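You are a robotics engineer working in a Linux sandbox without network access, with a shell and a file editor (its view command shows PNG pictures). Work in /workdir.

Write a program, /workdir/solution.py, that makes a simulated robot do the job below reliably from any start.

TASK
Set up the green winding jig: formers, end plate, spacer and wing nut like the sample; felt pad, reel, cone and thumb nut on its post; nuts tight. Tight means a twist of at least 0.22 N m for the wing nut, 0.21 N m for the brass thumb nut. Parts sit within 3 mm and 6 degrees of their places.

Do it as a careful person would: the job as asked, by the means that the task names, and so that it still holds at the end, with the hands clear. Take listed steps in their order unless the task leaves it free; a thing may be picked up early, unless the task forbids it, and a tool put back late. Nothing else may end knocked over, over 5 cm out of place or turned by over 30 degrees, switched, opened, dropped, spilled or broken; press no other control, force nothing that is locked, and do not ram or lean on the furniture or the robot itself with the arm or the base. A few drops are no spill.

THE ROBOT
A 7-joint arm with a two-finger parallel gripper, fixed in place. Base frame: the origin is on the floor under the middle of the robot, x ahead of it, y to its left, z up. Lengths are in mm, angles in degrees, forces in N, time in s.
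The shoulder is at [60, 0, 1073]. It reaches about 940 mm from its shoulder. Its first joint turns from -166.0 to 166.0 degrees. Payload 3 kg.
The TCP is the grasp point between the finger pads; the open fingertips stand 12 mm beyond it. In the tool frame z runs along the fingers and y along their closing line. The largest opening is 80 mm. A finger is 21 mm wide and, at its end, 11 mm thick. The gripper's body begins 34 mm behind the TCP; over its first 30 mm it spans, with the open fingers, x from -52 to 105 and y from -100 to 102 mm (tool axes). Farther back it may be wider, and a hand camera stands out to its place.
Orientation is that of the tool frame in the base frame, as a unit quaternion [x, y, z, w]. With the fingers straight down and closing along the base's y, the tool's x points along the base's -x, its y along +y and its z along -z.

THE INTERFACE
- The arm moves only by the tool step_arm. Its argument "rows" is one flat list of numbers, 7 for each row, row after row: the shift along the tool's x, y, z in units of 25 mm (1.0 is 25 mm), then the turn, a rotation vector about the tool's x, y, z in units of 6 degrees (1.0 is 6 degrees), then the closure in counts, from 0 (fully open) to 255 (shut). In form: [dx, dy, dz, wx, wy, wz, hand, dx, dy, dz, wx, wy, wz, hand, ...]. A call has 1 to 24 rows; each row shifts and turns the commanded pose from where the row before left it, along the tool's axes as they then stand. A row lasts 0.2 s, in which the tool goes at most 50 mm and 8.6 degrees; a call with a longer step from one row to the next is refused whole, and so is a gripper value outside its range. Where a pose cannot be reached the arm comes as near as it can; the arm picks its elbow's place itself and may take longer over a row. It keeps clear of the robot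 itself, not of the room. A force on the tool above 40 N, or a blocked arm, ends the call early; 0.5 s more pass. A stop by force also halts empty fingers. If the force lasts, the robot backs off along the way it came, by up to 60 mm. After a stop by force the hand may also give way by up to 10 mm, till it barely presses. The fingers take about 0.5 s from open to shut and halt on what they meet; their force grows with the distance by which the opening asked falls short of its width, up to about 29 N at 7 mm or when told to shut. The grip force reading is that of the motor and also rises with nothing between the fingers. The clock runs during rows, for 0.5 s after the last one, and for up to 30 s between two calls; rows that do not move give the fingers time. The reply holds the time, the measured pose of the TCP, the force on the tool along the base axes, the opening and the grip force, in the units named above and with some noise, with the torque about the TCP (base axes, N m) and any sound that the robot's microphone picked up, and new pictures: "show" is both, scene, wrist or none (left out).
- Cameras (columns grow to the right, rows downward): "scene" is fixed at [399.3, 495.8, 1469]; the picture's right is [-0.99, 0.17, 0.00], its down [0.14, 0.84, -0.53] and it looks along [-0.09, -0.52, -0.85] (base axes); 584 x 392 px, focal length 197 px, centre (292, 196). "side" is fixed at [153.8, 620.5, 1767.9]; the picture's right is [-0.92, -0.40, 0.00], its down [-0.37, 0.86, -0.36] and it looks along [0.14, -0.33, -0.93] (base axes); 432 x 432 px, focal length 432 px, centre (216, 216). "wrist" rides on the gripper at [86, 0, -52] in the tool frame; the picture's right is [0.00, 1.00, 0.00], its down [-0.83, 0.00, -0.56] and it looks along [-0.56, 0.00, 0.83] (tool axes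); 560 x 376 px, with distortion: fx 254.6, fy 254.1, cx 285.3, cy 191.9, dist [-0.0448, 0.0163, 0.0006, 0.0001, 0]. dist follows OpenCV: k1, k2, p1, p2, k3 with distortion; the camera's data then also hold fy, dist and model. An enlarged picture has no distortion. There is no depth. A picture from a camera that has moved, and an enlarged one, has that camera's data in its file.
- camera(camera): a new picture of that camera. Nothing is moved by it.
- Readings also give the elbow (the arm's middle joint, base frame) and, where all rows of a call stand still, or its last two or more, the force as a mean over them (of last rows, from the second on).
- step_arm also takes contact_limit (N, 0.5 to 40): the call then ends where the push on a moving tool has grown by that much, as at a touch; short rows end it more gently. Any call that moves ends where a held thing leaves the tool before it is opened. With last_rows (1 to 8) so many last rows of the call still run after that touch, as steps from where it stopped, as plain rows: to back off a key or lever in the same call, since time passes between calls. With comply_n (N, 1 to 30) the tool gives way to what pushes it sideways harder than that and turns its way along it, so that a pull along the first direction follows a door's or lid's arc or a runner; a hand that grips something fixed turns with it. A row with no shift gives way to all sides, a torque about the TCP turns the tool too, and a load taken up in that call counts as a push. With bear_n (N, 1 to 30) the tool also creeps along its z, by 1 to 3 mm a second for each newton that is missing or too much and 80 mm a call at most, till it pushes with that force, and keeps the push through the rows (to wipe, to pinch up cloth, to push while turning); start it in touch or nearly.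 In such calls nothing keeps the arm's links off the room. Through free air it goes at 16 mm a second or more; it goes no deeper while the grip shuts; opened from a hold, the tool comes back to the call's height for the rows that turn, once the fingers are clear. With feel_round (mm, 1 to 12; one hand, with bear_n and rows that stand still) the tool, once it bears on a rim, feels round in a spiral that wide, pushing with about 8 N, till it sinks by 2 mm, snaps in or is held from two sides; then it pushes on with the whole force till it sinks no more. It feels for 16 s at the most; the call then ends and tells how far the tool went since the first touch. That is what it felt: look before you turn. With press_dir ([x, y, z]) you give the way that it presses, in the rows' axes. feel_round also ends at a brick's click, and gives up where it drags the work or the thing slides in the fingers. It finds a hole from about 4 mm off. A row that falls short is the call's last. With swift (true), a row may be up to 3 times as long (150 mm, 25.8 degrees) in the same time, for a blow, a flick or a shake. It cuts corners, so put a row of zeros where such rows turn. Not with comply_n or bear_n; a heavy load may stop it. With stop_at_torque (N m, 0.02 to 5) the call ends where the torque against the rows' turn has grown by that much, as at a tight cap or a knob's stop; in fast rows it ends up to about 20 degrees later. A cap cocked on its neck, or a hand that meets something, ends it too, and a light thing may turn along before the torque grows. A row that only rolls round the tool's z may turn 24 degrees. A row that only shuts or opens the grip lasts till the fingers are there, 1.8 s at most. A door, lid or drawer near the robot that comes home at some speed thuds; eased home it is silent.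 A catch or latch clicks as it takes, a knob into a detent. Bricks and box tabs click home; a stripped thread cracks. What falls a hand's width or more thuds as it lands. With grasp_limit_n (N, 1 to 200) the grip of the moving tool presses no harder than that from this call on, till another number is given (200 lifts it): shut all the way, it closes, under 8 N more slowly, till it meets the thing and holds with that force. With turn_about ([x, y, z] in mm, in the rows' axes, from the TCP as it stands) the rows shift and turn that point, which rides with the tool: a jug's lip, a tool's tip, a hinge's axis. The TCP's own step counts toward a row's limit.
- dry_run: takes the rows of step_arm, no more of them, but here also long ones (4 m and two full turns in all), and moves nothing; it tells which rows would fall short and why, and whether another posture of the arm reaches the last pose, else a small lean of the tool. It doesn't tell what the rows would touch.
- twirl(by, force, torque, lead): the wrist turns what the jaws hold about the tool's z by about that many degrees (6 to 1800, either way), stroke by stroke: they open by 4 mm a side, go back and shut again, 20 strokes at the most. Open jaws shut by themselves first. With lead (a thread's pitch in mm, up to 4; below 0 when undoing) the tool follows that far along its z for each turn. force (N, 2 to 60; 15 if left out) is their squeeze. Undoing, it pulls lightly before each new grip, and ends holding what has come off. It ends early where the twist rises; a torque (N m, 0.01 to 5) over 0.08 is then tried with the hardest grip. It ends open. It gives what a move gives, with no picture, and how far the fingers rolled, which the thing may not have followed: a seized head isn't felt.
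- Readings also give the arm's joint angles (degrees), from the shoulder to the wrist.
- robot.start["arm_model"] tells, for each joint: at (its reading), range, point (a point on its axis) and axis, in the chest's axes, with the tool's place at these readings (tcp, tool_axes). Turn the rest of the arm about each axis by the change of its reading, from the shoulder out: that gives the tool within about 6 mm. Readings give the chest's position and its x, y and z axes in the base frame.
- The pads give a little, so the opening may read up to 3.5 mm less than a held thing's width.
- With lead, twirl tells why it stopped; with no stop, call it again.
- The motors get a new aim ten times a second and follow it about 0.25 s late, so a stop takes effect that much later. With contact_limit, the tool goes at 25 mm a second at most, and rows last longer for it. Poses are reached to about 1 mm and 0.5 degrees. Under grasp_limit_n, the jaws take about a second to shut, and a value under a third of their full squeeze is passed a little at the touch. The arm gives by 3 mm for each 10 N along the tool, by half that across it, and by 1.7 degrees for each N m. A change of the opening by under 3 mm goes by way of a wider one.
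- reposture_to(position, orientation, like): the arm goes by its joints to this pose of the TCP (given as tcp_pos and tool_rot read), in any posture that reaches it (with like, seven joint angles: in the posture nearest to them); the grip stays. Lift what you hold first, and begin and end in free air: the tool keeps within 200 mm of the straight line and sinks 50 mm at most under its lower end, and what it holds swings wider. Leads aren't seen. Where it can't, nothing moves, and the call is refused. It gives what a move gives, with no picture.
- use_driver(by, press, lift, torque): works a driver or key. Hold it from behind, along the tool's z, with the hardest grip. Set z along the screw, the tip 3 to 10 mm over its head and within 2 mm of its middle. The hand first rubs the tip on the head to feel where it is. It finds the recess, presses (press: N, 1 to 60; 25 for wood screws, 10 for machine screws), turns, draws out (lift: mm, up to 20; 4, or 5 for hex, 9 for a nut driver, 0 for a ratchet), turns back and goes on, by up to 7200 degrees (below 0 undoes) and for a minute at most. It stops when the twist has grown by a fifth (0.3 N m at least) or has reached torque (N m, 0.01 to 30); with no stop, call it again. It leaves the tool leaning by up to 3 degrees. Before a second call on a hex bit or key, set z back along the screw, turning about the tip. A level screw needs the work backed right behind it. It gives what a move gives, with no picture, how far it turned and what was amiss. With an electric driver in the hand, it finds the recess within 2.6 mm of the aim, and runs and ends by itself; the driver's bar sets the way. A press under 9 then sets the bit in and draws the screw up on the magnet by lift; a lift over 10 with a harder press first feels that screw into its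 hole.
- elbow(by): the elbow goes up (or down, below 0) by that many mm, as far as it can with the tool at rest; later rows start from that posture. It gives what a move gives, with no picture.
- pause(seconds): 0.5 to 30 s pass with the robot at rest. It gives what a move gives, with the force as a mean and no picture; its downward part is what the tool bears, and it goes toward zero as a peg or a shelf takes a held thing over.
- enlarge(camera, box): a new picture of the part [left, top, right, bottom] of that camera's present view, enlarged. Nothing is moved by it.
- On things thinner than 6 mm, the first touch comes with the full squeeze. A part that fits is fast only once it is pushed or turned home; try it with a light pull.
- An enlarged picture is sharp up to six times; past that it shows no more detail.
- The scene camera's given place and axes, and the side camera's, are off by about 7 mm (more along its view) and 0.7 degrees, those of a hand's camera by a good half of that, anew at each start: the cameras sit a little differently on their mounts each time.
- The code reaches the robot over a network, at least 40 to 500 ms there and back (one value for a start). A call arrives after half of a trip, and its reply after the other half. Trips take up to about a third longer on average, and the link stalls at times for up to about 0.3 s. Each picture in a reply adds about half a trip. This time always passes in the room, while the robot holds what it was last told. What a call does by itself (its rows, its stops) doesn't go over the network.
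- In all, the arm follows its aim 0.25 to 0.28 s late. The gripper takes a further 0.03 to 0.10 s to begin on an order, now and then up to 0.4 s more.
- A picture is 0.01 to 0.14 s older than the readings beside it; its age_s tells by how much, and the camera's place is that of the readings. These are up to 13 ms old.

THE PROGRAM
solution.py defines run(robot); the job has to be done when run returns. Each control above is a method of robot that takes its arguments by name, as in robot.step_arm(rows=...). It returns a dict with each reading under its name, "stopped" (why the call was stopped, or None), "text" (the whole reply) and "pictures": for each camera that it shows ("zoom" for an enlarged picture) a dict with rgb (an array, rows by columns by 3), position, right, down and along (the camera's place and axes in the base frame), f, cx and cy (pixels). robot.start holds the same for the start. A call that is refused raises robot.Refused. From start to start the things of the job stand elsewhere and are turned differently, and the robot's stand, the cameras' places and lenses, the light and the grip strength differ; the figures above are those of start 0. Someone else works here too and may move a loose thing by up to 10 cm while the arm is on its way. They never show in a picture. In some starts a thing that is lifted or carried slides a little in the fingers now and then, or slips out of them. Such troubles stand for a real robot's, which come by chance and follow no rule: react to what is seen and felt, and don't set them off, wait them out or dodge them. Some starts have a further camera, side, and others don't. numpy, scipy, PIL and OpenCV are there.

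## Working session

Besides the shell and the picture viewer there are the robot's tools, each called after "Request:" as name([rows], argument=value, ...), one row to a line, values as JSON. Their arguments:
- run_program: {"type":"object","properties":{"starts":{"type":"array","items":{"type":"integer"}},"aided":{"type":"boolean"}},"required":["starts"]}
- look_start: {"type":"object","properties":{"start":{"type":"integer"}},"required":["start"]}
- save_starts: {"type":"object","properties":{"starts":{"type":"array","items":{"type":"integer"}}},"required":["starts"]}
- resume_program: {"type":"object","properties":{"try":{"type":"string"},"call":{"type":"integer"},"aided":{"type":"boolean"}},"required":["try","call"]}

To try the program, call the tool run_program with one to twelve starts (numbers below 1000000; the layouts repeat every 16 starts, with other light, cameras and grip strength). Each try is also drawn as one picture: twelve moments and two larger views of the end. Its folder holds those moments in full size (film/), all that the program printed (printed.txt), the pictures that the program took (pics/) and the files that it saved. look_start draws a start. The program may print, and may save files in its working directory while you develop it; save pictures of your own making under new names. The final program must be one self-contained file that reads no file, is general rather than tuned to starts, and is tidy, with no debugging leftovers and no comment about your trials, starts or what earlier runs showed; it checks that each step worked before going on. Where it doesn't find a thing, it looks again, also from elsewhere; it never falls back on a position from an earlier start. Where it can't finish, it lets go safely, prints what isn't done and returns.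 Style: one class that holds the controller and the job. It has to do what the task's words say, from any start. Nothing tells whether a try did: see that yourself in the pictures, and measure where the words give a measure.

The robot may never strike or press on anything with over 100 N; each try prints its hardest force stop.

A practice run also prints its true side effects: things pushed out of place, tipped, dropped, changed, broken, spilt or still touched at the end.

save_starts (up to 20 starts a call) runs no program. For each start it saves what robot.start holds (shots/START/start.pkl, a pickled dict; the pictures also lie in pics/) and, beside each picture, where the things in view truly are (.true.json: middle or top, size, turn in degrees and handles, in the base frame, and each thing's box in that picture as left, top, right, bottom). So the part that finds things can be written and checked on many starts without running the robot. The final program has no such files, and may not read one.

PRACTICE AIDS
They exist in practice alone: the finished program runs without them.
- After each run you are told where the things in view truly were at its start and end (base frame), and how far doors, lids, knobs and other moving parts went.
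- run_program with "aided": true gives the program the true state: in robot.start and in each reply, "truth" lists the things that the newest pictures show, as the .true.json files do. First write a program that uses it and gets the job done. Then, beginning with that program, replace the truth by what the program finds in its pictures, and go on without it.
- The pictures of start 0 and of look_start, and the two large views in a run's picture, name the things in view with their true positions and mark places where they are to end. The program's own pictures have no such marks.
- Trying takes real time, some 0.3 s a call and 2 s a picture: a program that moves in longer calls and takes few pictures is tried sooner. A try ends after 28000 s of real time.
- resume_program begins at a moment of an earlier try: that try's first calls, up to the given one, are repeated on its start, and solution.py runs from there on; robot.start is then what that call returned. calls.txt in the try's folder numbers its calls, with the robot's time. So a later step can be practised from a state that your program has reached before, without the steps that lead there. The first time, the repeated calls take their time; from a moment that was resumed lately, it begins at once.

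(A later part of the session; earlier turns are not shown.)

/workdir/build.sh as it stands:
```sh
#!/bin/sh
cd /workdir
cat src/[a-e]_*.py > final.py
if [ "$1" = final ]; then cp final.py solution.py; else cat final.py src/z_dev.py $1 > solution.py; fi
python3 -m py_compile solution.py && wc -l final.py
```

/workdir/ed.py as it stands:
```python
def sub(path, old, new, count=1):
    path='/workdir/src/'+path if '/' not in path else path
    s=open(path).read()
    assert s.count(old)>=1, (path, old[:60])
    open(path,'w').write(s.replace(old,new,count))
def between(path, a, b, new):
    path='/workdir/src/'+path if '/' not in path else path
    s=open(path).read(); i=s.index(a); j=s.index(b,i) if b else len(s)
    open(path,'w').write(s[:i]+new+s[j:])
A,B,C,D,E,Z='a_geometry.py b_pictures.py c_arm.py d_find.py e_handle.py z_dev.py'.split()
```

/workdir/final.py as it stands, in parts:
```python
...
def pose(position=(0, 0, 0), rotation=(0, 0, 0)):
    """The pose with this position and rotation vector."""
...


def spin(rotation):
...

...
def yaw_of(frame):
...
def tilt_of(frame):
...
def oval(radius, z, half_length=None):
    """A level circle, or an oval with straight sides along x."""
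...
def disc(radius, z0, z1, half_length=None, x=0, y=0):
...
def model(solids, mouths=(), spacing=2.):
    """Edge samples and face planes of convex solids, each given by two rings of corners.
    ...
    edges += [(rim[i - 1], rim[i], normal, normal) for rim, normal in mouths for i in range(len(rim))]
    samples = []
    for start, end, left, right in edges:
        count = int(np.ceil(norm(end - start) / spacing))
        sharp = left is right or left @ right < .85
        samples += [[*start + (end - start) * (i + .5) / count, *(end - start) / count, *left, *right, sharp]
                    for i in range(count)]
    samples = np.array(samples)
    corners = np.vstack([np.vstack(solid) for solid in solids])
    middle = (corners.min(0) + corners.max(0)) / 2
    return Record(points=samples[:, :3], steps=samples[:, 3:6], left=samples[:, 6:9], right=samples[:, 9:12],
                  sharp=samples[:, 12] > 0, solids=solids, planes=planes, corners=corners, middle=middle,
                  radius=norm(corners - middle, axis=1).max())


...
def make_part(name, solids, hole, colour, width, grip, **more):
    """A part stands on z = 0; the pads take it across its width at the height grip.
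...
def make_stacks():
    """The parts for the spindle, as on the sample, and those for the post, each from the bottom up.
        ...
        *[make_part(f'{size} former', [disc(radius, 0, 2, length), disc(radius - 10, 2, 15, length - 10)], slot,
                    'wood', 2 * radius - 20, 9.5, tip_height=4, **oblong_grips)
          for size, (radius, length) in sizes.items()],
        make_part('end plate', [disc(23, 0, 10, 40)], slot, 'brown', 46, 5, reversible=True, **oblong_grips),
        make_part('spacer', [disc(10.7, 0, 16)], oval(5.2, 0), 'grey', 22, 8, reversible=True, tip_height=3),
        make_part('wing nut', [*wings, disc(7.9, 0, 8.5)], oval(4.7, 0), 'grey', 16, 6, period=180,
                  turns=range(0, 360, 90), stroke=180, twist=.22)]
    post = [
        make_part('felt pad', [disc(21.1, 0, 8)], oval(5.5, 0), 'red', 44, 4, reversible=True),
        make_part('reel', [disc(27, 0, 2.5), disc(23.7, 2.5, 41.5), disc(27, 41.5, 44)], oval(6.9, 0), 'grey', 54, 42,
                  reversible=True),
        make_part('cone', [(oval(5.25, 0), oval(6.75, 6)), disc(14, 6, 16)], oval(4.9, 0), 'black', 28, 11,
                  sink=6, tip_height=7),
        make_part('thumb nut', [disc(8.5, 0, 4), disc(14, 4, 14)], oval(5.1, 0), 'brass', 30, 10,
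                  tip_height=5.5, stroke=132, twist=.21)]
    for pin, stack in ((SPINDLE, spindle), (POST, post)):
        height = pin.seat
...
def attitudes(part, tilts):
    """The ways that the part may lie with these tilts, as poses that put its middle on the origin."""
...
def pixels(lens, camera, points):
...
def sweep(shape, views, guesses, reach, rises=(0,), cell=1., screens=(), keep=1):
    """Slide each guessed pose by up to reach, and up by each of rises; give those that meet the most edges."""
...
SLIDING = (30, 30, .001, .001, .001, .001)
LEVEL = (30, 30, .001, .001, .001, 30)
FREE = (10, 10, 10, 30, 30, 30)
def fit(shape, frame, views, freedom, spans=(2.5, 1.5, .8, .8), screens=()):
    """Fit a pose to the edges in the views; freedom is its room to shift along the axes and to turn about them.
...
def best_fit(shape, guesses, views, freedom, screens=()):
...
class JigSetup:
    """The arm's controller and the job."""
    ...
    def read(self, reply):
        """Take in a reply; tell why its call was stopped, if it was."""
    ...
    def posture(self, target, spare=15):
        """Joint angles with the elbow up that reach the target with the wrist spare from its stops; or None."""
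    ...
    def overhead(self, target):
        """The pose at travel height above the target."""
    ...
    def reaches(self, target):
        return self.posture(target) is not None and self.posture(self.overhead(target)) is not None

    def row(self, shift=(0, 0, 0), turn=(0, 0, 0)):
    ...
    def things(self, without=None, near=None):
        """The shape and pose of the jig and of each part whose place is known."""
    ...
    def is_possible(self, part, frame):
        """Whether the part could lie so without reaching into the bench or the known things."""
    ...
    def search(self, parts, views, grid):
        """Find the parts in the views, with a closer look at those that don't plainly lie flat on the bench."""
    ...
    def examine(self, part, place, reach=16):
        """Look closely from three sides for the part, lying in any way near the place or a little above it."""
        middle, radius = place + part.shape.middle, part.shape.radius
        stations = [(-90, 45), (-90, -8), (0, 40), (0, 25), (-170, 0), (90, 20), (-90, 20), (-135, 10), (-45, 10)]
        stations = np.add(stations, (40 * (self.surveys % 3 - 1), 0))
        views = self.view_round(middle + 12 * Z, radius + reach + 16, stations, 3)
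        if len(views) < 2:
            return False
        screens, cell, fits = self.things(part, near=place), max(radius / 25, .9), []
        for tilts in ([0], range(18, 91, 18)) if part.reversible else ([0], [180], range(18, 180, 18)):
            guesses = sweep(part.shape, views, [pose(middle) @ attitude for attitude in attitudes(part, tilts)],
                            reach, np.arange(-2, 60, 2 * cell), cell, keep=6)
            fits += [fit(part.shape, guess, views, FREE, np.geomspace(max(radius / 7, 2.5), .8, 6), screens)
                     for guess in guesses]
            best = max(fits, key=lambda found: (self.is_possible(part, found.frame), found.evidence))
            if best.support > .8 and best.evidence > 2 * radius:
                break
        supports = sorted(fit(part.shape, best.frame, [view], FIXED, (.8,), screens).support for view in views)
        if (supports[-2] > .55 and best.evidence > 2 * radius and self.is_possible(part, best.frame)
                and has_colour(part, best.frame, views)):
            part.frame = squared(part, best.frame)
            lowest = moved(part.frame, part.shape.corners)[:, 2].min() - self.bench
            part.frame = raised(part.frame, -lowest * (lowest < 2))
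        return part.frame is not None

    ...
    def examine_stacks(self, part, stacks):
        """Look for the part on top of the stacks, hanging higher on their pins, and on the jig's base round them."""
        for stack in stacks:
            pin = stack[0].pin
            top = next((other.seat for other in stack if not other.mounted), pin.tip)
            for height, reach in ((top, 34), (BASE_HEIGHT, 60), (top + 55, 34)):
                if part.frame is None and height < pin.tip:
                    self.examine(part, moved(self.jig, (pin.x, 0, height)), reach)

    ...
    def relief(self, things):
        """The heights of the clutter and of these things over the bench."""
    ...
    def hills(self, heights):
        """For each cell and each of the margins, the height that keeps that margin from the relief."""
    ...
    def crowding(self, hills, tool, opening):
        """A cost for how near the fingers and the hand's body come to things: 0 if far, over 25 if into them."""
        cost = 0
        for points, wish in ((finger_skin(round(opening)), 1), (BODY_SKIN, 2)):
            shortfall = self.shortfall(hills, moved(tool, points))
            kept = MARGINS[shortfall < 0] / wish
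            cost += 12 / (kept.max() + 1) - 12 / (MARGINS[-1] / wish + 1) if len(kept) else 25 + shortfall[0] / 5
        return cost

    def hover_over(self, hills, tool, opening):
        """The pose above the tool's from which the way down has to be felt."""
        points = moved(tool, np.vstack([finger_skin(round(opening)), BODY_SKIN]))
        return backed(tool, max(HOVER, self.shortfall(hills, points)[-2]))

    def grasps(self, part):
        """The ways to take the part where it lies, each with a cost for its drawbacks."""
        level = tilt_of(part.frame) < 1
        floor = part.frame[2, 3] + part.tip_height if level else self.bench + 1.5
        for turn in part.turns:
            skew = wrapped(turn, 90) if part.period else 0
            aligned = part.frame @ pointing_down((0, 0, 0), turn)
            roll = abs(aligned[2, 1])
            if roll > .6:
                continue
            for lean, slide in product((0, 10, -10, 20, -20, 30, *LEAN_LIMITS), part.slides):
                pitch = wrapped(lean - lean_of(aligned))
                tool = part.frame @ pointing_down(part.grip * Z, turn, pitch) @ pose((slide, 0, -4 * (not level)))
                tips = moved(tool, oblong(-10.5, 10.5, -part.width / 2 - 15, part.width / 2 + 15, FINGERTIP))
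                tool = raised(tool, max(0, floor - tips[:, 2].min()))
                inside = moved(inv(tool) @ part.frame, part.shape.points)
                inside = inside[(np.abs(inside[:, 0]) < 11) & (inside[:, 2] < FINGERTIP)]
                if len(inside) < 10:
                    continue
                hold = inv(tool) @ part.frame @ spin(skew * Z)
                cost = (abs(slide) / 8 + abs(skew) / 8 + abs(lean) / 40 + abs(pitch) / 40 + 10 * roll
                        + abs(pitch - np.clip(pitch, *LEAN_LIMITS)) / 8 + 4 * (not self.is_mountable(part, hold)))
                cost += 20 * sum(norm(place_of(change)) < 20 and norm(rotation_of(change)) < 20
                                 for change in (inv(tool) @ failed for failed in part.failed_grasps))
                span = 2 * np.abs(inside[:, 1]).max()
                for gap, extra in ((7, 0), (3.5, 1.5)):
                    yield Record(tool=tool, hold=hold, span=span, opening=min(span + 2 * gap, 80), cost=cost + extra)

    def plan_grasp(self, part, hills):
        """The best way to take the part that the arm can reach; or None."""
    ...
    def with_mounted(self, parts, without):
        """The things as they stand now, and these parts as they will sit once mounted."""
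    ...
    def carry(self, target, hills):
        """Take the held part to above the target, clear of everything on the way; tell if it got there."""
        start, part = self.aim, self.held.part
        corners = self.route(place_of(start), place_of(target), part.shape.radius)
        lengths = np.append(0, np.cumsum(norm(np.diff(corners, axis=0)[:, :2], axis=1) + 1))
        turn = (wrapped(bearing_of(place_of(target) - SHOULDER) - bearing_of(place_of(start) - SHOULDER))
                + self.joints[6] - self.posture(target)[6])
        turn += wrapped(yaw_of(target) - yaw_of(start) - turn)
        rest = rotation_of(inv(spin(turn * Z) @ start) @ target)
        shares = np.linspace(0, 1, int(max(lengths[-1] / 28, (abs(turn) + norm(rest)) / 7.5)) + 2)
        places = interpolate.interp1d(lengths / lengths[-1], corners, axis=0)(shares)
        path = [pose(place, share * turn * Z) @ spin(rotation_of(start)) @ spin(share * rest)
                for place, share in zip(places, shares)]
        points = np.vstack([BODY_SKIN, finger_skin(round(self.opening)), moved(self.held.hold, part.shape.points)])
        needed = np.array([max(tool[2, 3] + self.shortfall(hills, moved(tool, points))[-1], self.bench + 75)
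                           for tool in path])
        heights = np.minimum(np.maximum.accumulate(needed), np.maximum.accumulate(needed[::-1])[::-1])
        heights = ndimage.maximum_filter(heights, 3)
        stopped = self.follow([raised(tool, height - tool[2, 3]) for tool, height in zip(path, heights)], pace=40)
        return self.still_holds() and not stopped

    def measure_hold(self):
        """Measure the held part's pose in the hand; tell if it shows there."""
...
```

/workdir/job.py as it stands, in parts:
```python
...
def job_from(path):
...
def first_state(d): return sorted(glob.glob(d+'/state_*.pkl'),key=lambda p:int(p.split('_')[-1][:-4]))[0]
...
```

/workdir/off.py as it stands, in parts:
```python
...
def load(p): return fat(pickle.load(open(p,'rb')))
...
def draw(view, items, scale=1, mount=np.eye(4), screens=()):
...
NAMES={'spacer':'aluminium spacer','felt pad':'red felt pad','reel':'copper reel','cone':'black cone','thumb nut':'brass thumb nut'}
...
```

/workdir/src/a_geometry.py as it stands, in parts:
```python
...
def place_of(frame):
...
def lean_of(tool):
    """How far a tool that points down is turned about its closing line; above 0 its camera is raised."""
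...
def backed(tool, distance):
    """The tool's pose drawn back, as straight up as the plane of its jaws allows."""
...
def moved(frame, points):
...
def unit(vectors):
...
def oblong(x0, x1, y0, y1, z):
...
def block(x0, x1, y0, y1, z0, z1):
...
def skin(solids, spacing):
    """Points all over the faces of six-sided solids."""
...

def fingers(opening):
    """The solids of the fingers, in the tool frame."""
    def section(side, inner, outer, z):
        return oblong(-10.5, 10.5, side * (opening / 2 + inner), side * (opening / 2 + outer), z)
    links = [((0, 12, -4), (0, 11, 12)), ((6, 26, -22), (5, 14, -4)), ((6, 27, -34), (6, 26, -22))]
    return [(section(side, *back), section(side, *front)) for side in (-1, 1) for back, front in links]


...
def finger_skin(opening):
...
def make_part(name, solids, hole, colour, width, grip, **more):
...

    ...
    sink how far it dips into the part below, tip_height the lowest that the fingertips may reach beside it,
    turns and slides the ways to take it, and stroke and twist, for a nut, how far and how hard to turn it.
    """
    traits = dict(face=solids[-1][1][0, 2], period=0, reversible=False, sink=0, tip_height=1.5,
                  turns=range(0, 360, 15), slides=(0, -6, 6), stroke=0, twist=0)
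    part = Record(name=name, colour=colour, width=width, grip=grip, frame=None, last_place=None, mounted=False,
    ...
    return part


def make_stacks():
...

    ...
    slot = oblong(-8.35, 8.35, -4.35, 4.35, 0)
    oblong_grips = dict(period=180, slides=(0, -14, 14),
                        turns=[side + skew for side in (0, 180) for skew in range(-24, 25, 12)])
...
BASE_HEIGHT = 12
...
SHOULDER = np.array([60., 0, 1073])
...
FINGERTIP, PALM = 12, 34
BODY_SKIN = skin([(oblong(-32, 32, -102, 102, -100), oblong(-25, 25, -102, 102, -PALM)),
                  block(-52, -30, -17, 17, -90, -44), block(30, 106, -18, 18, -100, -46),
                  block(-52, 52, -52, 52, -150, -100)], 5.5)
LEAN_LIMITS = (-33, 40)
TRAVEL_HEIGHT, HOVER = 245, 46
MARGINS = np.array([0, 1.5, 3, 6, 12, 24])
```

```bash
cd /workdir && python3 vv.py 032_78:279 280 281 032_66:107 108 109; python3 -c "
import pickle,numpy as np
s=pickle.load(open('shots/0/start.pkl','rb'))['arm_model']
for k,v in s.items(): print(k,np.round(v,2).tolist())"
```

```text
at [5.3, -25.42, 1.17, 138.32, 0.54, 67.11, 6.14]
range [[-164.0, 164.0], [-99.0, 99.0], [-164.0, 164.0], [6.0, 174.0], [-164.0, 164.0], [-33.0, 179.0], [-209.0, 119.0]]
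point [[60.0, 0.0, 0.0], [60.0, 0.0, 0.0], [-75.1, -12.5, 285.4], [-1.1, -4.0, 320.8], [382.5, 38.1, 247.4], [382.5, 38.1, 247.4], [469.9, 47.5, 140.4]]
axis [[0.0, 0.0, 1.0], [-0.09, 1.0, 0.0], [-0.43, -0.04, 0.9], [-0.11, 0.99, -0.01], [0.92, 0.1, -0.39], [-0.11, 0.99, 0.0], [-0.0, 0.0, -1.0]]Traceback (most recent call last):
  File "<string>", line 4, in <module>
    for k,v in s.items(): print(k,np.round(v,2).tolist())
                                  ~~~~~~~~^^^^^
    return _wrapfunc(a, 'round', decimals=decimals, out=out)
    return _wrapit(obj, method, *args, **kwds)
    result = getattr(arr, method)(*args, **kwds)
numpy._core._exceptions._UFuncOutputCastingError: Cannot cast ufunc 'multiply' output from dtype('float64') to dtype('bool') with casting rule 'same_kind'
```

View /workdir/tmp/vv.png

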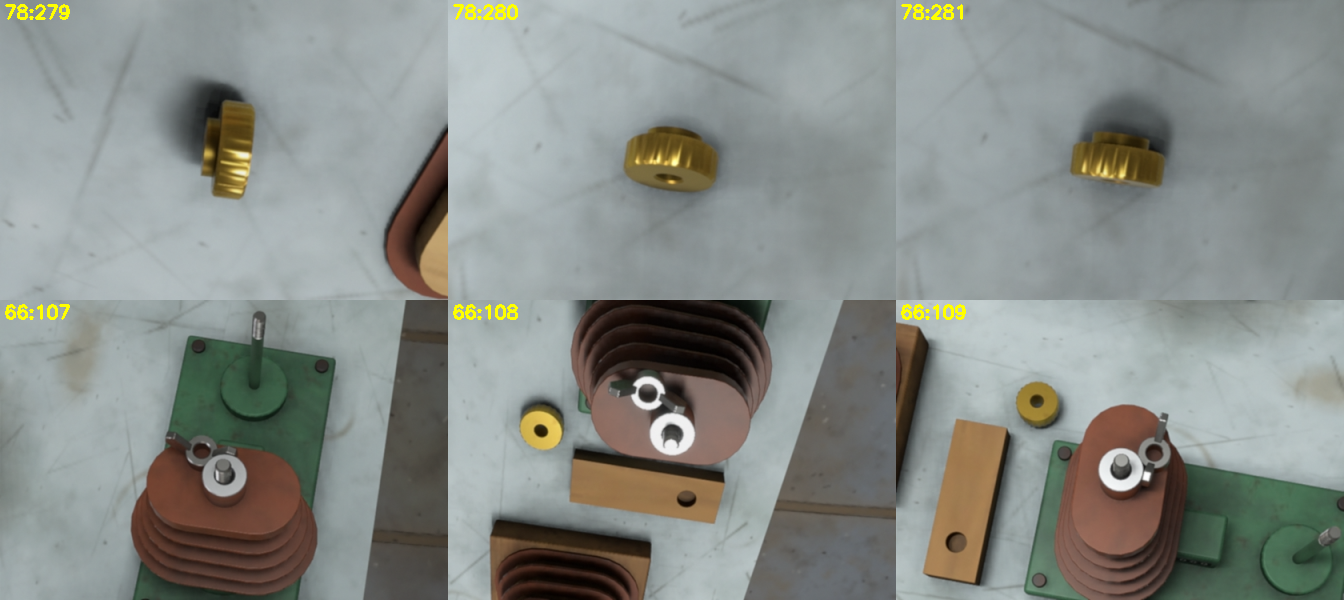

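```bash
cd /workdir && cp -r src src_v2 && cat > tmp/e51.py <<'EOF'
from ed import *
sub(A, '''def fingers(opening):''', '''def ball(radius, spacing, centre=(0, 0, 0)):
    """Points spread evenly over a sphere."""
    heights = np.linspace(-1, 1, int(4 * np.pi * (radius / spacing) ** 2))
    ring = np.sqrt(1 - heights ** 2) * np.exp(2.4j * np.arange(len(heights)))
    return radius * np.column_stack([ring.real, ring.imag, heights]) + centre


def fingers(opening):''')
between(A, 'BODY_SKIN = skin(', 'LEAN_LIMITS', '''BODY_SKIN = np.vstack([
    skin([(oblong(-31, 31, -101, 101, -75), oblong(-27, 27, -101, 101, -PALM)), block(30, 106, -18, 18, -100, -46)], 6),
    skin([block(-52, 52, -52, 52, -250, -100)], 12), *[ball(54, 7, (0, y, -86)) for y in (-53, 0, 53)]])
WRIST_SKIN = ball(75, 12)
''')
sub(A, '''MARGINS = np.array([0, 1.5, 3, 6, 12, 24])
''', '''MARGINS = np.array([0, 1.5, 3, 6, 12, 24])


def wrist_of(tool):
    """About where the middle of the wrist is: behind the hand, and off its axis toward the robot."""
    outward, axis = (place_of(tool) - SHOULDER) * (1, 1, 0), tool[:3, 2]
    return moved(tool, -207 * Z) - 88 * unit(outward - (outward @ axis) * axis)


def body_of(tool):
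    """Points all over the hand's body and the wrist."""
    return np.vstack([moved(tool, BODY_SKIN), wrist_of(tool) + WRIST_SKIN])
''')
sub(A, '''turns and slides the ways to take it, and stroke''', '''flat half the length of its straight sides, turns and slides the ways to take it,
    and stroke''')
sub(A, "sink=0, tip_height=1.5,\n", "sink=0, tip_height=1.5, flat=0,\n")
sub(A, "oblong_grips = dict(period=180, slides", "oblong_grips = dict(period=180, flat=17, slides")
sub(C, '''        return self.posture(target) is not None and self.posture(self.overhead(target)) is not None
''', '''        """Whether the arm gets to the target and to above it, with its wrist clear of the bench."""
        return wrist_of(target)[2] > self.bench + 85 and all(
            self.posture(tool) is not None for tool in (target, self.overhead(target)))
''')
sub(D, '''        for points, wish in ((finger_skin(round(opening)), 1), (BODY_SKIN, 2)):
            shortfall = self.shortfall(hills, moved(tool, points))
''', '''        for points, wish in ((moved(tool, finger_skin(round(opening))), 1), (body_of(tool), 2)):
            shortfall = self.shortfall(hills, points)
''')
sub(D, '''        """The pose above the tool's from which the way down has to be felt."""
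        points = moved(tool, np.vstack([finger_skin(round(opening)), BODY_SKIN]))
        return backed(tool, max(HOVER, self.shortfall(hills, points)[-2]))
''', '''        """The pose above the tool's from which the camera looks well down, and the way has to be felt."""
        points = np.vstack([moved(tool, finger_skin(round(opening))), body_of(tool)])
        return backed(tool, max(HOVER, HOVER - 1.5 * lean_of(tool), self.shortfall(hills, points)[-2]))
''')
sub(D, "product((0, 10, -10, 20, -20, 30, *LEAN_LIMITS), part.slides)", "product((0, 10, -10, 20, -20, 30, *LEAN_LIMITS, 48, 56), part.slides)")
sub(D, '''                cost += 20 * sum(''', '''                x, _, z = moved(hold, np.outer(np.linspace(2 * part.grip - part.face, part.face, 5), Z)).T
                cost += 2.5 * max(0, 4.5 - np.minimum(10.5 + part.flat - np.abs(x), FINGERTIP - z).max())
                cost += 20 * sum(''')
sub(E, '''        points = np.vstack([BODY_SKIN, finger_skin(round(self.opening)), moved(self.held.hold, part.shape.points)])
        needed = np.array([max(tool[2, 3] + self.shortfall(hills, moved(tool, points))[-1], self.bench + 75)
                           for tool in path])
''', '''        load = np.vstack([finger_skin(round(self.opening)), moved(self.held.hold, part.shape.points)])
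        needed = np.maximum(self.bench + 75, [
            tool[2, 3] + self.shortfall(hills, np.vstack([moved(tool, load), body_of(tool)]))[-1] for tool in path])
''')
# examine
sub(D, "stations = [(-90, 45), (-90, -8), (0, 40), (0, 25), (-170, 0), (90, 20), (-90, 20), (-135, 10), (-45, 10)]",
       "stations = [(-90, 45), (-90, -8), (0, 40), (-135, -15), (135, -15), (0, 25), (-170, 0), (90, 20), (-45, 10)]")
sub(D, "for height, reach in ((top, 34), (BASE_HEIGHT, 60), (top + 55, 34)):", "for height, reach in ((top - 16, 34), (BASE_HEIGHT, 60), (top + 40, 34)):")
EOF
PYTHONPATH=. python3 tmp/e51.py && ./build.sh && grep -n "def make_part" -A14 src/a_geometry.py && python3 tmp/ex_cases.py 031 032 && (python3 tmp/ex_bench.py 0 2 near > tmp/n0.txt & python3 tmp/ex_bench.py 1 2 near > tmp/n1.txt; wait; cat tmp/n0.txt tmp/n1.txt | cut -d' ' -f1 | sort | uniq -c; grep -hv ^ok tmp/n0.txt tmp/n1.txt)
```

```text
1399 final.py
197:def make_part(name, solids, hole, colour, width, grip, **more):
198-    """A part stands on z = 0; the pads take it across its width at the height grip.
199-
200-    face is the height of the top round its hole, period the turn after which it looks the same (0 if round),
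201-    sink how far it dips into the part below, tip_height the lowest that the fingertips may reach beside it,
202-    flat half the length of its straight sides, turns and slides the ways to take it,
203-    and stroke and twist, for a nut, how far and how hard to turn it.
204-    """
205-    traits = dict(face=solids[-1][1][0, 2], period=0, reversible=False, sink=0, tip_height=1.5, flat=0,
206-                  turns=range(0, 360, 15), slides=(0, -6, 6), stroke=0, twist=0)
207-    part = Record(name=name, colour=colour, width=width, grip=grip, frame=None, last_place=None, mounted=False,
208-                  failed_grasps=[], **{**traits, **more})
209-    part.shape = model(solids, [(hole + part.face * Z, Z), (hole, -Z)], spacing=2.5 if width > 30 else 1.5)
210-    return part
211-
640 116 87
      4 MISS
      7 WRONG
     72 ok
MISS 52 cone v431 true t90 z26  s0.35 e/r -0.0 [0.23, 0.26, 0.23] cpu 17
WRONG 64 felt pad v104 true t0 z4 err 2.6 t8 s0.68 e/r 3.5 [0.71, 0.6, 0.72] cpu 4
WRONG 66 felt pad v248 true t0 z4 err 4.6 t12 s0.68 e/r 3.4 [0.65, 0.72] cpu 2
MISS 78 large former v95 true t180 z7  s0.81 e/r 4.0 [0.7, 0.88, 0.86] cpu 3
WRONG 78 felt pad v171 true t0 z4 err 2.6 t6 s0.66 e/r 3.1 [0.65, 0.7, 0.62] cpu 3
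MISS 78 thumb nut v266 true t90 z15  s0.39 e/r 0.7 [0.38, 0.33, 0.5] cpu 6
WRONG 48 felt pad v72 true t13 z42 err 1.5 t7 s0.67 e/r 3.0 [0.61, 0.71, 0.68] cpu 6
WRONG 52 reel v421 true t165 z28 err 6.3 t0 s0.74 e/r 5.0 [0.75, 0.7, 0.79] cpu 4
WRONG 64 felt pad v112 true t0 z4 err 2.5 t7 s0.65 e/r 3.2 [0.69, 0.59, 0.71] cpu 3
WRONG 66 felt pad v233 true t0 z4 err 5.0 t13 s0.67 e/r 3.2 [0.66, 0.67] cpu 3
MISS 78 large former v149 true t180 z7  s0.83 e/r 3.9 [0.78, 0.88, 0.83] cpu 3
```

```bash
cd /workdir && cat > tmp/pad.py <<'EOF'
exec(open('/workdir/job.py').read())
cases=pickle.load(open('/workdir/tmp/ex_cases.pkl','rb'))
sel=[c for c in cases if c['name']=='felt pad' and not c['T'].get('tilt') and np.abs(c['place']-c['T']['centre'])[:2].max()<19 and c['T']['centre'][2]<766 and len(c['views'])==3]
print(len(sel))
sets=[([load('%s/v%03d.pkl'%(c['d'],v))['view'] for v in c['views']],np.array(c['T']['centre'])-4*Z) for c in sel]
def pad(r,h,q,z0=0): return model([disc(r,z0,h)],[(oval(q,h),Z),(oval(q,z0),-Z)],spacing=2.5)
for r,h,q in [(21.1,8,5.5),(20.6,8,5.5),(21.5,8,5.5),(22,8,5.5),(21.1,7,5.5),(21.5,7,5.5),(21.1,6,5.5),(21.1,8,4.5),(21.1,8,5),(21.1,7,4.5),(21.5,7,4.5)]:
    sh=pad(r,h,q); print(r,h,q,np.round([fit(sh,pose(p),vs,SLIDING).support for vs,p in sets],2))
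pad0=make_stacks()[1][0]; ims=[]
for vs,p in sets[:2]:
    f=fit(pad0.shape,pose(p),vs,SLIDING).frame
    for v in vs:
        v.rgb=v.rgb*1.5
        im=draw(v,[(pad0.shape,f,(0,255,0))],3); u=(pixels(v.lens,v.frame,place_of(f)+4*Z)*3).astype(int); ims.append(np.pad(im,((300,300),(300,300),(0,0)))[u[1]+40:u[1]+560,u[0]+40:u[0]+560])
cv2.imwrite('tmp/vv.png',np.vstack([np.hstack(ims[:3]),np.hstack(ims[3:])]))
EOF
python3 tmp/pad.py
```

```text
10
21.1 8 5.5 [0.69 0.65 0.69 0.7  0.64 0.56 0.65 0.63 0.67 0.61]
20.6 8 5.5 [0.45 0.44 0.48 0.53 0.45 0.44 0.5  0.5  0.44 0.45]
21.5 8 5.5 [0.76 0.71 0.73 0.74 0.68 0.7  0.65 0.73 0.74 0.75]
22 8 5.5 [0.81 0.65 0.73 0.79 0.7  0.68 0.59 0.78 0.73 0.72]
21.1 7 5.5 [0.64 0.65 0.65 0.66 0.57 0.56 0.62 0.59 0.58 0.55]
21.5 7 5.5 [0.74 0.7  0.71 0.72 0.64 0.67 0.67 0.71 0.7  0.73]
21.1 6 5.5 [0.55 0.55 0.57 0.63 0.51 0.54 0.53 0.57 0.54 0.52]
21.1 8 4.5 [0.71 0.66 0.7  0.7  0.66 0.57 0.63 0.66 0.67 0.63]
21.1 8 5 [0.71 0.66 0.71 0.7  0.66 0.56 0.66 0.67 0.68 0.65]
21.1 7 4.5 [0.66 0.64 0.66 0.67 0.64 0.61 0.63 0.6  0.62 0.59]
21.5 7 4.5 [0.78 0.73 0.76 0.78 0.68 0.68 0.69 0.77 0.72 0.78]
```

View /workdir/tmp/vv.png

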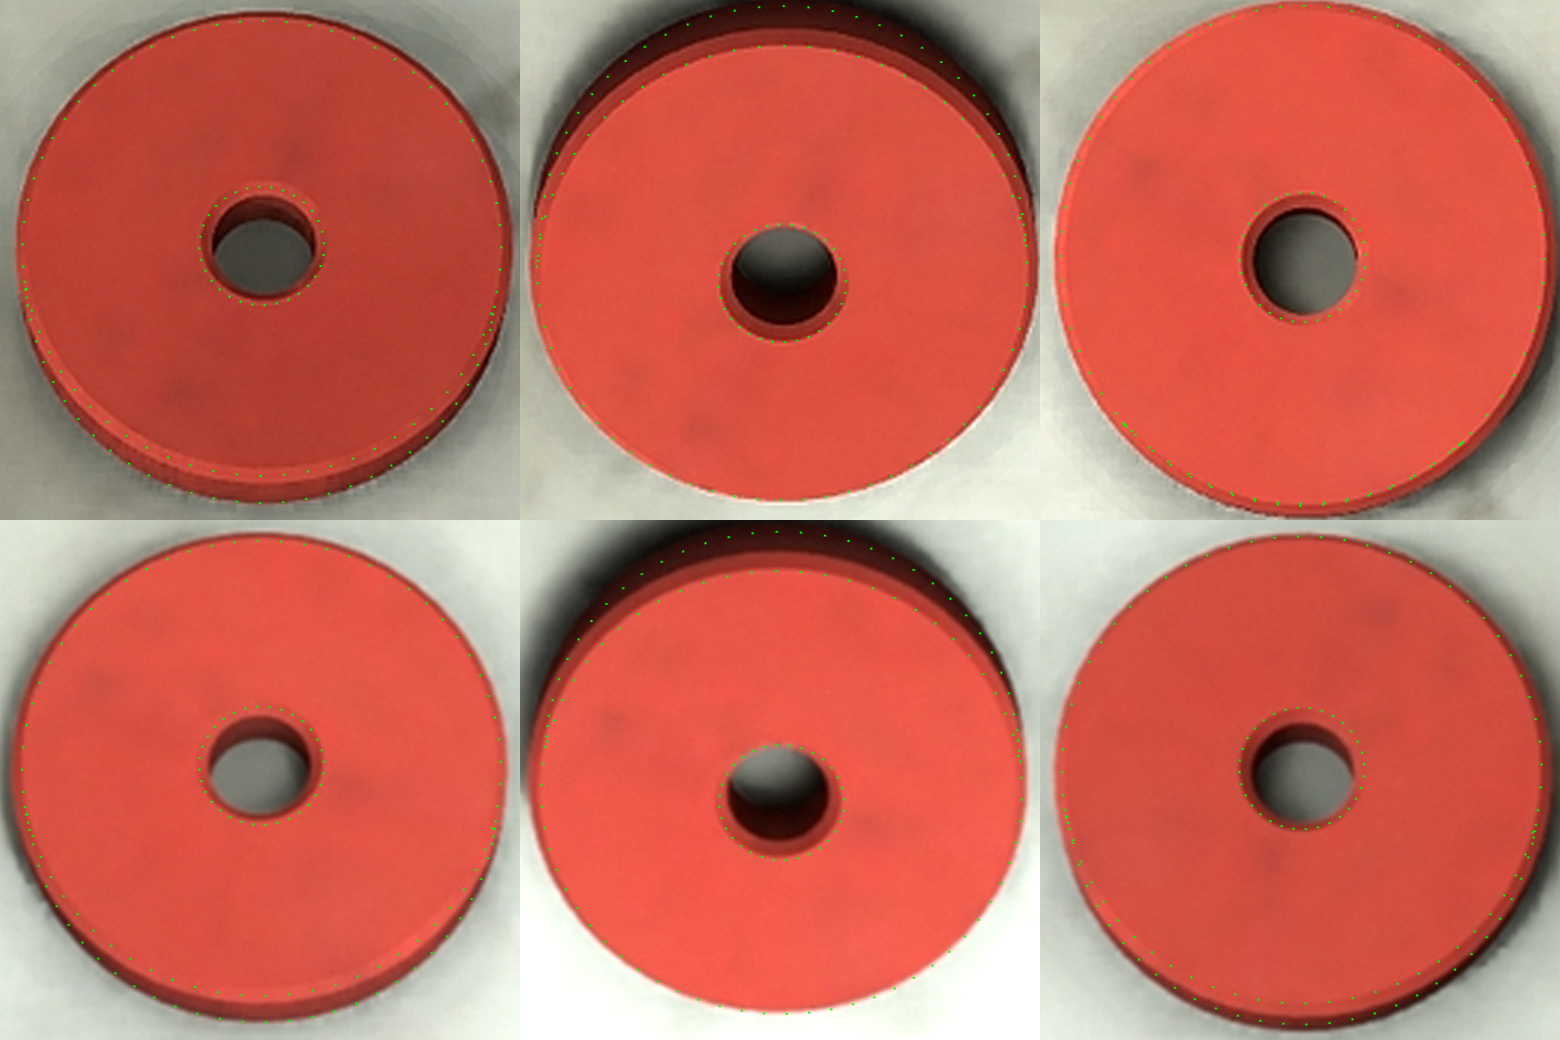

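```bash
cd /workdir && cat tmp/mh.py; cat > tmp/pad2.py <<'EOF'
exec(open('/workdir/job.py').read())
import re
cases=pickle.load(open('/workdir/tmp/ex_cases.pkl','rb'))
sel=[c for c in cases if c['name']=='felt pad' and not c['T'].get('tilt') and np.abs(c['place']-c['T']['centre'])[:2].max()<19 and c['T']['centre'][2]<766]
sets=[([load('%s/v%03d.pkl'%(c['d'],v))['view'] for v in c['views']],np.array(c['T']['centre'])-4*Z) for c in sel]
looks=[]
for d in sorted(glob.glob('runs/03[12]_start*')):
    L=open(d+'/log.txt').read().split('\n')
    for i,l in enumerate(L):
        if re.search(r'> look_again felt pad \[<\S+ \S+ 7(59|60)\.\d y\S+ t0.0>\] reach=6',l):
            n=int(re.search(r'view(\d+)\]',next(x for x in L[i:] if '< look_again' in x))[1]); V=load('%s/v%03d.pkl'%(d,n)); t=V['truth'].get('red felt pad')
            if t and not t['tilt']: looks.append((V['view'],np.array(t['centre'])-4*Z,lean_of(V['tool'])))
print(np.round([l[2] for l in looks]))
def mk(solids,q,z): return model(solids,[(oval(q,z),Z),(oval(q,8-z),-Z)],spacing=2.5)
M={'old':mk([disc(21.1,0,8)],5.5,8),'two5':mk([disc(22,1,7),disc(21,0,8)],5,8),'two45':mk([disc(22,1,7),disc(21,0,8)],4.5,7),'B':mk([disc(22,1,7)],4.5,7),'C':mk([disc(21.7,.5,7.5)],4.8,7.5),'D':mk([disc(21.6,0,8)],5,8)}
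for k,sh in M.items():
    F=[fit(sh,pose(p),vs,FREE,np.geomspace(3,.8,6)) for vs,p in sets]
    print(k,'support',np.mean([f.support for f in F]).round(2),'tilt',np.round([tilt_of(f.frame) for f in F]).astype(int),'dz',np.round([moved(f.frame,4*Z)[2]-764 for f in F],1))
    e=[]
    for v,p,_ in looks:
        f=best_fit(sh,sweep(sh,[v],[pose(p)],6,cell=.8,keep=2),[v],SLIDING); e.append(((place_of(f.frame)-p)[:2]@unit((p-place_of(v.frame))[:2]),f.support))
    print('   look',np.round(np.array(e)[:,0],1),np.array(e)[:,1].mean().round(2),np.array(e)[:,1].min().round(2))
EOF
python3 tmp/pad2.py
```

```text
# pin position minus slide_on target, in tool axes; and planned vs measured hold
exec(open('/workdir/off.py').read())
import re
from collections import defaultdict
R=defaultdict(list)
for d in sys.argv[1:]:
    L=open(d+'/log.txt').read().split('\n')
    for i,l in enumerate(L):
        if '> carry' in l:
            m=re.search(r'<(\S+) (\S+) (\S+) y(\S+)',l); C=np.array([float(x) for x in m.groups()]); first=True
        if '> slide_on' in l and first:
            first=False
            m=re.search(r'slide_on (.*) <(\S+) (\S+) (\S+) y(\S+) t(\S+)>',l); T=np.array([float(x) for x in m.groups()[1:]])
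            dxy=moved(spin(-T[3]*Z),(*(T[:2]-C[:2]),0))
            j=i
            while '> measure_hold' not in L[j]: j-=1
            k=j
            while 'step' not in L[k] or k==j: k+=1
            z=float(re.search(r'<\S+ \S+ (\S+)',L[k])[1])
            f=[re.search(r'<(\S+) (\S+) (\S+)',x) for x in L[i:i+14] if 'feel_round' in x]
            ff=moved(spin(-T[3]*Z),(float(f[0][1])-T[0],float(f[0][2])-T[1],0))[:2] if f else None
            R[m[1]].append('%s:(%.1f %.1f %.1f%s)%s'%(d.split('start')[1],*dxy[:2],z-C[2],' t%.0f'%T[4] if T[4]>.5 else '','' if ff is None else 'f(%.1f %.1f)'%tuple(ff)))
for k,v in R.items(): print(k.upper(),*v)
[  0.   0.  -0.  -0.   0. -33.  -0.  -0.   0.   0.  -0. -10.  -0.  -0.  -0.   0.  -0.   0. -33.  40. -33. -33.  40. -33.  -0.   0.  -0. -10.   0.   0.   0.
   0.  -0. -10.]
old support 0.66 tilt [0 5 1 2 1 7 2 6 7 7 3 3 6] dz [ 0.3  0.5  0.6  0.4  0.5  1.2 -0.7  1.9  1.3  2.2  0.6 -0.   0.4]
   look [-0.3  0.7  0.1  0.3  0.6  0.3 -1.1 -0.9  0.5  0.2  0.7 -1.   0.1 -0.3 -0.   0.5  0.9  0.1 -5.4  0.6 -5.4  0.7  0.7 -0.6 -0.7 -0.4 -0.5  0.8  0.8  0.9  0.9
  1.5  0.7  0.6] 0.75 0.55
two5 support 0.77 tilt [ 0  0  1  0  0  1  1 10 11 10  0  0  9] dz [ 0.5  0.1  0.2  0.7  0.4 -0.1 -0.7 -2.3 -2.1 -1.8  0.8  0.1 -0.1]
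   look [-0.4  0.7  0.2  0.4  0.8  0.8 -0.9 -0.9  0.6  0.3  0.7 -0.9  0.1 -0.2  0.1  0.6  0.9  0.3 -3.8  0.3 -3.9  0.5  0.3 -0.2 -0.7 -0.2 -0.2  0.9  0.8  0.8  0.9
  1.5  0.8  0.6] 0.87 0.58
two45 support 0.78 tilt [ 0  5  1  0  0  1  1  9  9 10  0  0  9] dz [ 0.4  0.3  0.2  0.7  0.3 -0.2 -0.8 -2.2 -1.9 -1.8  0.8  0.1 -0.3]
   look [-0.4  0.7  0.2  0.4  0.8  0.8 -0.9 -0.9  0.6  0.3  0.7 -0.9  0.1 -0.2  0.1  0.6  0.9  0.3 -3.8  0.3 -3.8  0.5  0.3 -0.2 -0.7 -0.2 -0.2  0.9  0.8  0.8  0.9
  1.5  0.8  0.6] 0.89 0.58
B support 0.91 tilt [ 0  0  0  1  0  0  0 11 10 10  0  0  0] dz [ 0.3 -0.2 -0.1  0.5  0.  -0.4 -1.  -3.  -3.2 -2.6  0.6 -0.1 -0. ]
   look [-0.4  0.7  0.2  0.4  0.8  0.8 -0.9 -0.9  0.6  0.3  0.7 -0.9  0.1 -0.2  0.1  0.6  0.9  0.3 -2.9  0.3 -3.2  0.3  0.2 -0.1 -0.7 -0.2 -0.2  0.9  0.8  0.8  0.9
  1.5  0.8  0.6] 0.96 0.77
C support 0.83 tilt [ 0  4  3  1  1  3  1  2  8 14  1  2  5] dz [ 0.1 -0.1  0.1  0.1 -0.2 -0.1 -1.2 -0.2 -1.2 -1.   0.2 -0.4  0.1]
   look [-0.7  0.4 -0.1  0.1  0.5 -0.2 -1.4 -1.5  0.3 -0.2  0.4 -1.6 -0.2 -0.5 -0.3  0.1  0.3 -0.  -3.8  0.2 -4.   0.3  0.1 -0.9 -1.2 -0.8 -0.8  0.3  0.3  0.5  0.6
  1.   0.5  0.3] 0.86 0.75
D support 0.81 tilt [ 3  4  3  4  3  3  2  3  4 10  4  3  4] dz [ 0.2 -0.4 -0.3  0.3 -0.1 -0.4 -1.3 -0.5 -0.7 -1.   0.3 -0.3  0.1]
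   look [-1.  -0.  -0.5 -0.3  0.   0.4 -1.8 -1.7 -0.2 -0.6  0.2 -1.9 -0.6 -0.8 -0.7 -0.3  0.1 -0.4 -4.9  0.1 -4.9  0.1  0.  -1.8 -1.5 -1.  -1.2  0.2 -0.1  0.9  0.2
  1.2  0.1 -0.4] 0.77 0.65
```

```bash
cd /workdir && cat > tmp/e52.py <<'EOF'
from ed import *
sub(A, "corners = np.vstack([np.vstack(solid) for solid in solids])", "corners = np.vstack([np.vstack(solid) for solid in solids] + [rim for rim, _ in mouths])")
sub(A, "make_part('felt pad', [disc(21.1, 0, 8)], oval(5.5, 0), 'red', 44, 4, reversible=True)", "make_part('felt pad', [disc(22, 1, 7)], oval(5, 0), 'red', 44, 4, face=8, reversible=True)")
between(D, "        screens, cell, fits = self.things(part, near=place)", "        supports = sorted(", '''        screens, cell, fits = self.things(part, near=place), max(radius / 25, .9), []
        for tilts in ([0], range(18, 91, 18)) if part.reversible else ([0], [180], range(18, 180, 18)):
            guesses = sweep(part.shape, views, [pose(middle) @ attitude for attitude in attitudes(part, tilts)],
                            reach, np.arange(-2, 60, 2 * cell), cell, keep=3 + 2 * len(tilts))
            fits += [fit(part.shape, guess, views, FREE, np.geomspace(max(radius / 7, 2.5), .8, 6), screens)
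                     for guess in guesses]
            best = max(fits, key=lambda found: (self.is_possible(part, found.frame), found.evidence))
            if best.support > .8 and best.evidence > 2 * radius:
                break
        flat = pose((*moved(best.frame, part.shape.middle)[:2], self.bench), yaw_of(best.frame) * Z)
        flat = fit(part.shape, flat, views, LEVEL, screens=screens)
        best = flat if flat.evidence > .8 * best.evidence else best
''')
EOF
PYTHONPATH=. python3 tmp/e52.py && ./build.sh && cat > tmp/hb.py <<'EOF'
# measure_hold offline vs truth
exec(open('/workdir/job.py').read())
import re
name=sys.argv[1]; part=[p for s in make_stacks() for p in s if p.name==name][0]
old=model([disc(21.1,0,8)],[(oval(5.5,8),Z),(oval(5.5,0),-Z)],spacing=2.5); new=part.shape
for d in sorted(glob.glob('runs/03[12]_start*')):
    L=open(d+'/log.txt').read().split('\n'); cur=None
    for i,l in enumerate(L):
        m=re.search(r'> pick_up (.*) $',l)
        if m: cur=m[1]
        if '> measure_hold' in l and cur==name:
            n=int(re.search(r'view(\d+)',next(x for x in L[i:] if '= fit' in x))[1]); V=load('%s/v%03d.pkl'%(d,n)); t=V['truth'].get(NAMES.get(name,name))
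            out=[]
            for sh in (old,new):
                part.shape=sh; V=load('%s/v%03d.pkl'%(d,n))
                j=JigSetup.__new__(JigSetup); j.tool=V['tool']; j.picture=lambda *a: V['view']
                j.held=Record(part=part,hold=pose((0,0,13.5))@spin(180*X)); r=j.measure_hold()
                e=moved(inv(j.tool),t['centre'])-moved(j.held.hold,sh.middle); out.append('%s %s t%.0f'%(r,np.round(e,1),180-tilt_of(j.held.hold)))
            print(d[-2:],t['tilt'],*out,sep=' | ')
EOF
python3 tmp/hb.py 'felt pad'; (python3 tmp/ex_bench.py 0 2 near > tmp/n0.txt & python3 tmp/ex_bench.py 1 2 near > tmp/n1.txt; wait; cat tmp/n0.txt tmp/n1.txt | cut -d' ' -f1 | sort | uniq -c; grep -hv ^ok tmp/n0.txt tmp/n1.txt)
```

```text
1402 final.py
48 | 0 | True [-0.1 -0.8  1.3] t0 | True [-0.7 -0.8  2.1] t0
48 | 0 | True [ 0.1 -1.3  0. ] t0 | True [-0.7 -1.3  0.8] t0
49 | 0 | True [-0.1 -0.5  0.7] t0 | True [-0.8 -0.5  1.4] t0
50 | 0 | True [ 0.  -0.1  0.2] t0 | True [-0.9 -0.1  1.1] t0
52 | 1 | True [-0.4  0.9 -0.2] t0 | True [-1.1  1.   0.5] t0
55 | 176 | True [-0.9 -0.   1.3] t4 | True [ 0.7 -0.   0.4] t5
61 | 0 | True [1.1 0.2 0.8] t0 | True [0.6 0.2 1.5] t0
62 | 5 | True [-1.2 -0.1  1.5] t8 | True [ 0.5 -0.1  0.5] t10
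64 | 7 | True [-1.1  0.4  0.8] t0 | True [-0.1  0.1  0.3] t2
65 | 0 | True [0.4 0.  0.5] t0 | True [-0.4  0.   1.2] t0
68 | 7 | True [-0.1  0.8 -0.2] t0 | True [ 1.5  0.  -1.5] t0
71 | 1 | True [-0.   0.1 -0.1] t0 | True [-0.7  0.   0.7] t0
73 | 0 | True [0.2 0.8 0.9] t0 | True [-0.8  0.9  1.8] t0
77 | 0 | True [0.5 1.4 0.5] t0 | True [-0.5  1.5  1.4] t0
78 | 5 | True [-1.1 -1.1  1. ] t6 | True [-0.  -1.   0.5] t8
      3 MISS
      1 WRONG
     79 ok
MISS 52 cone v431 true t90 z26  s0.53 e/r 1.8 [0.48, 0.6, 0.51] cpu 18
MISS 78 large former v95 true t180 z7  s0.81 e/r 4.0 [0.7, 0.88, 0.86] cpu 3
WRONG 52 reel v421 true t165 z28 err 6.3 t0 s0.74 e/r 5.0 [0.74, 0.71, 0.81] cpu 6
MISS 78 large former v149 true t180 z7  s0.83 e/r 3.9 [0.78, 0.88, 0.83] cpu 4
```

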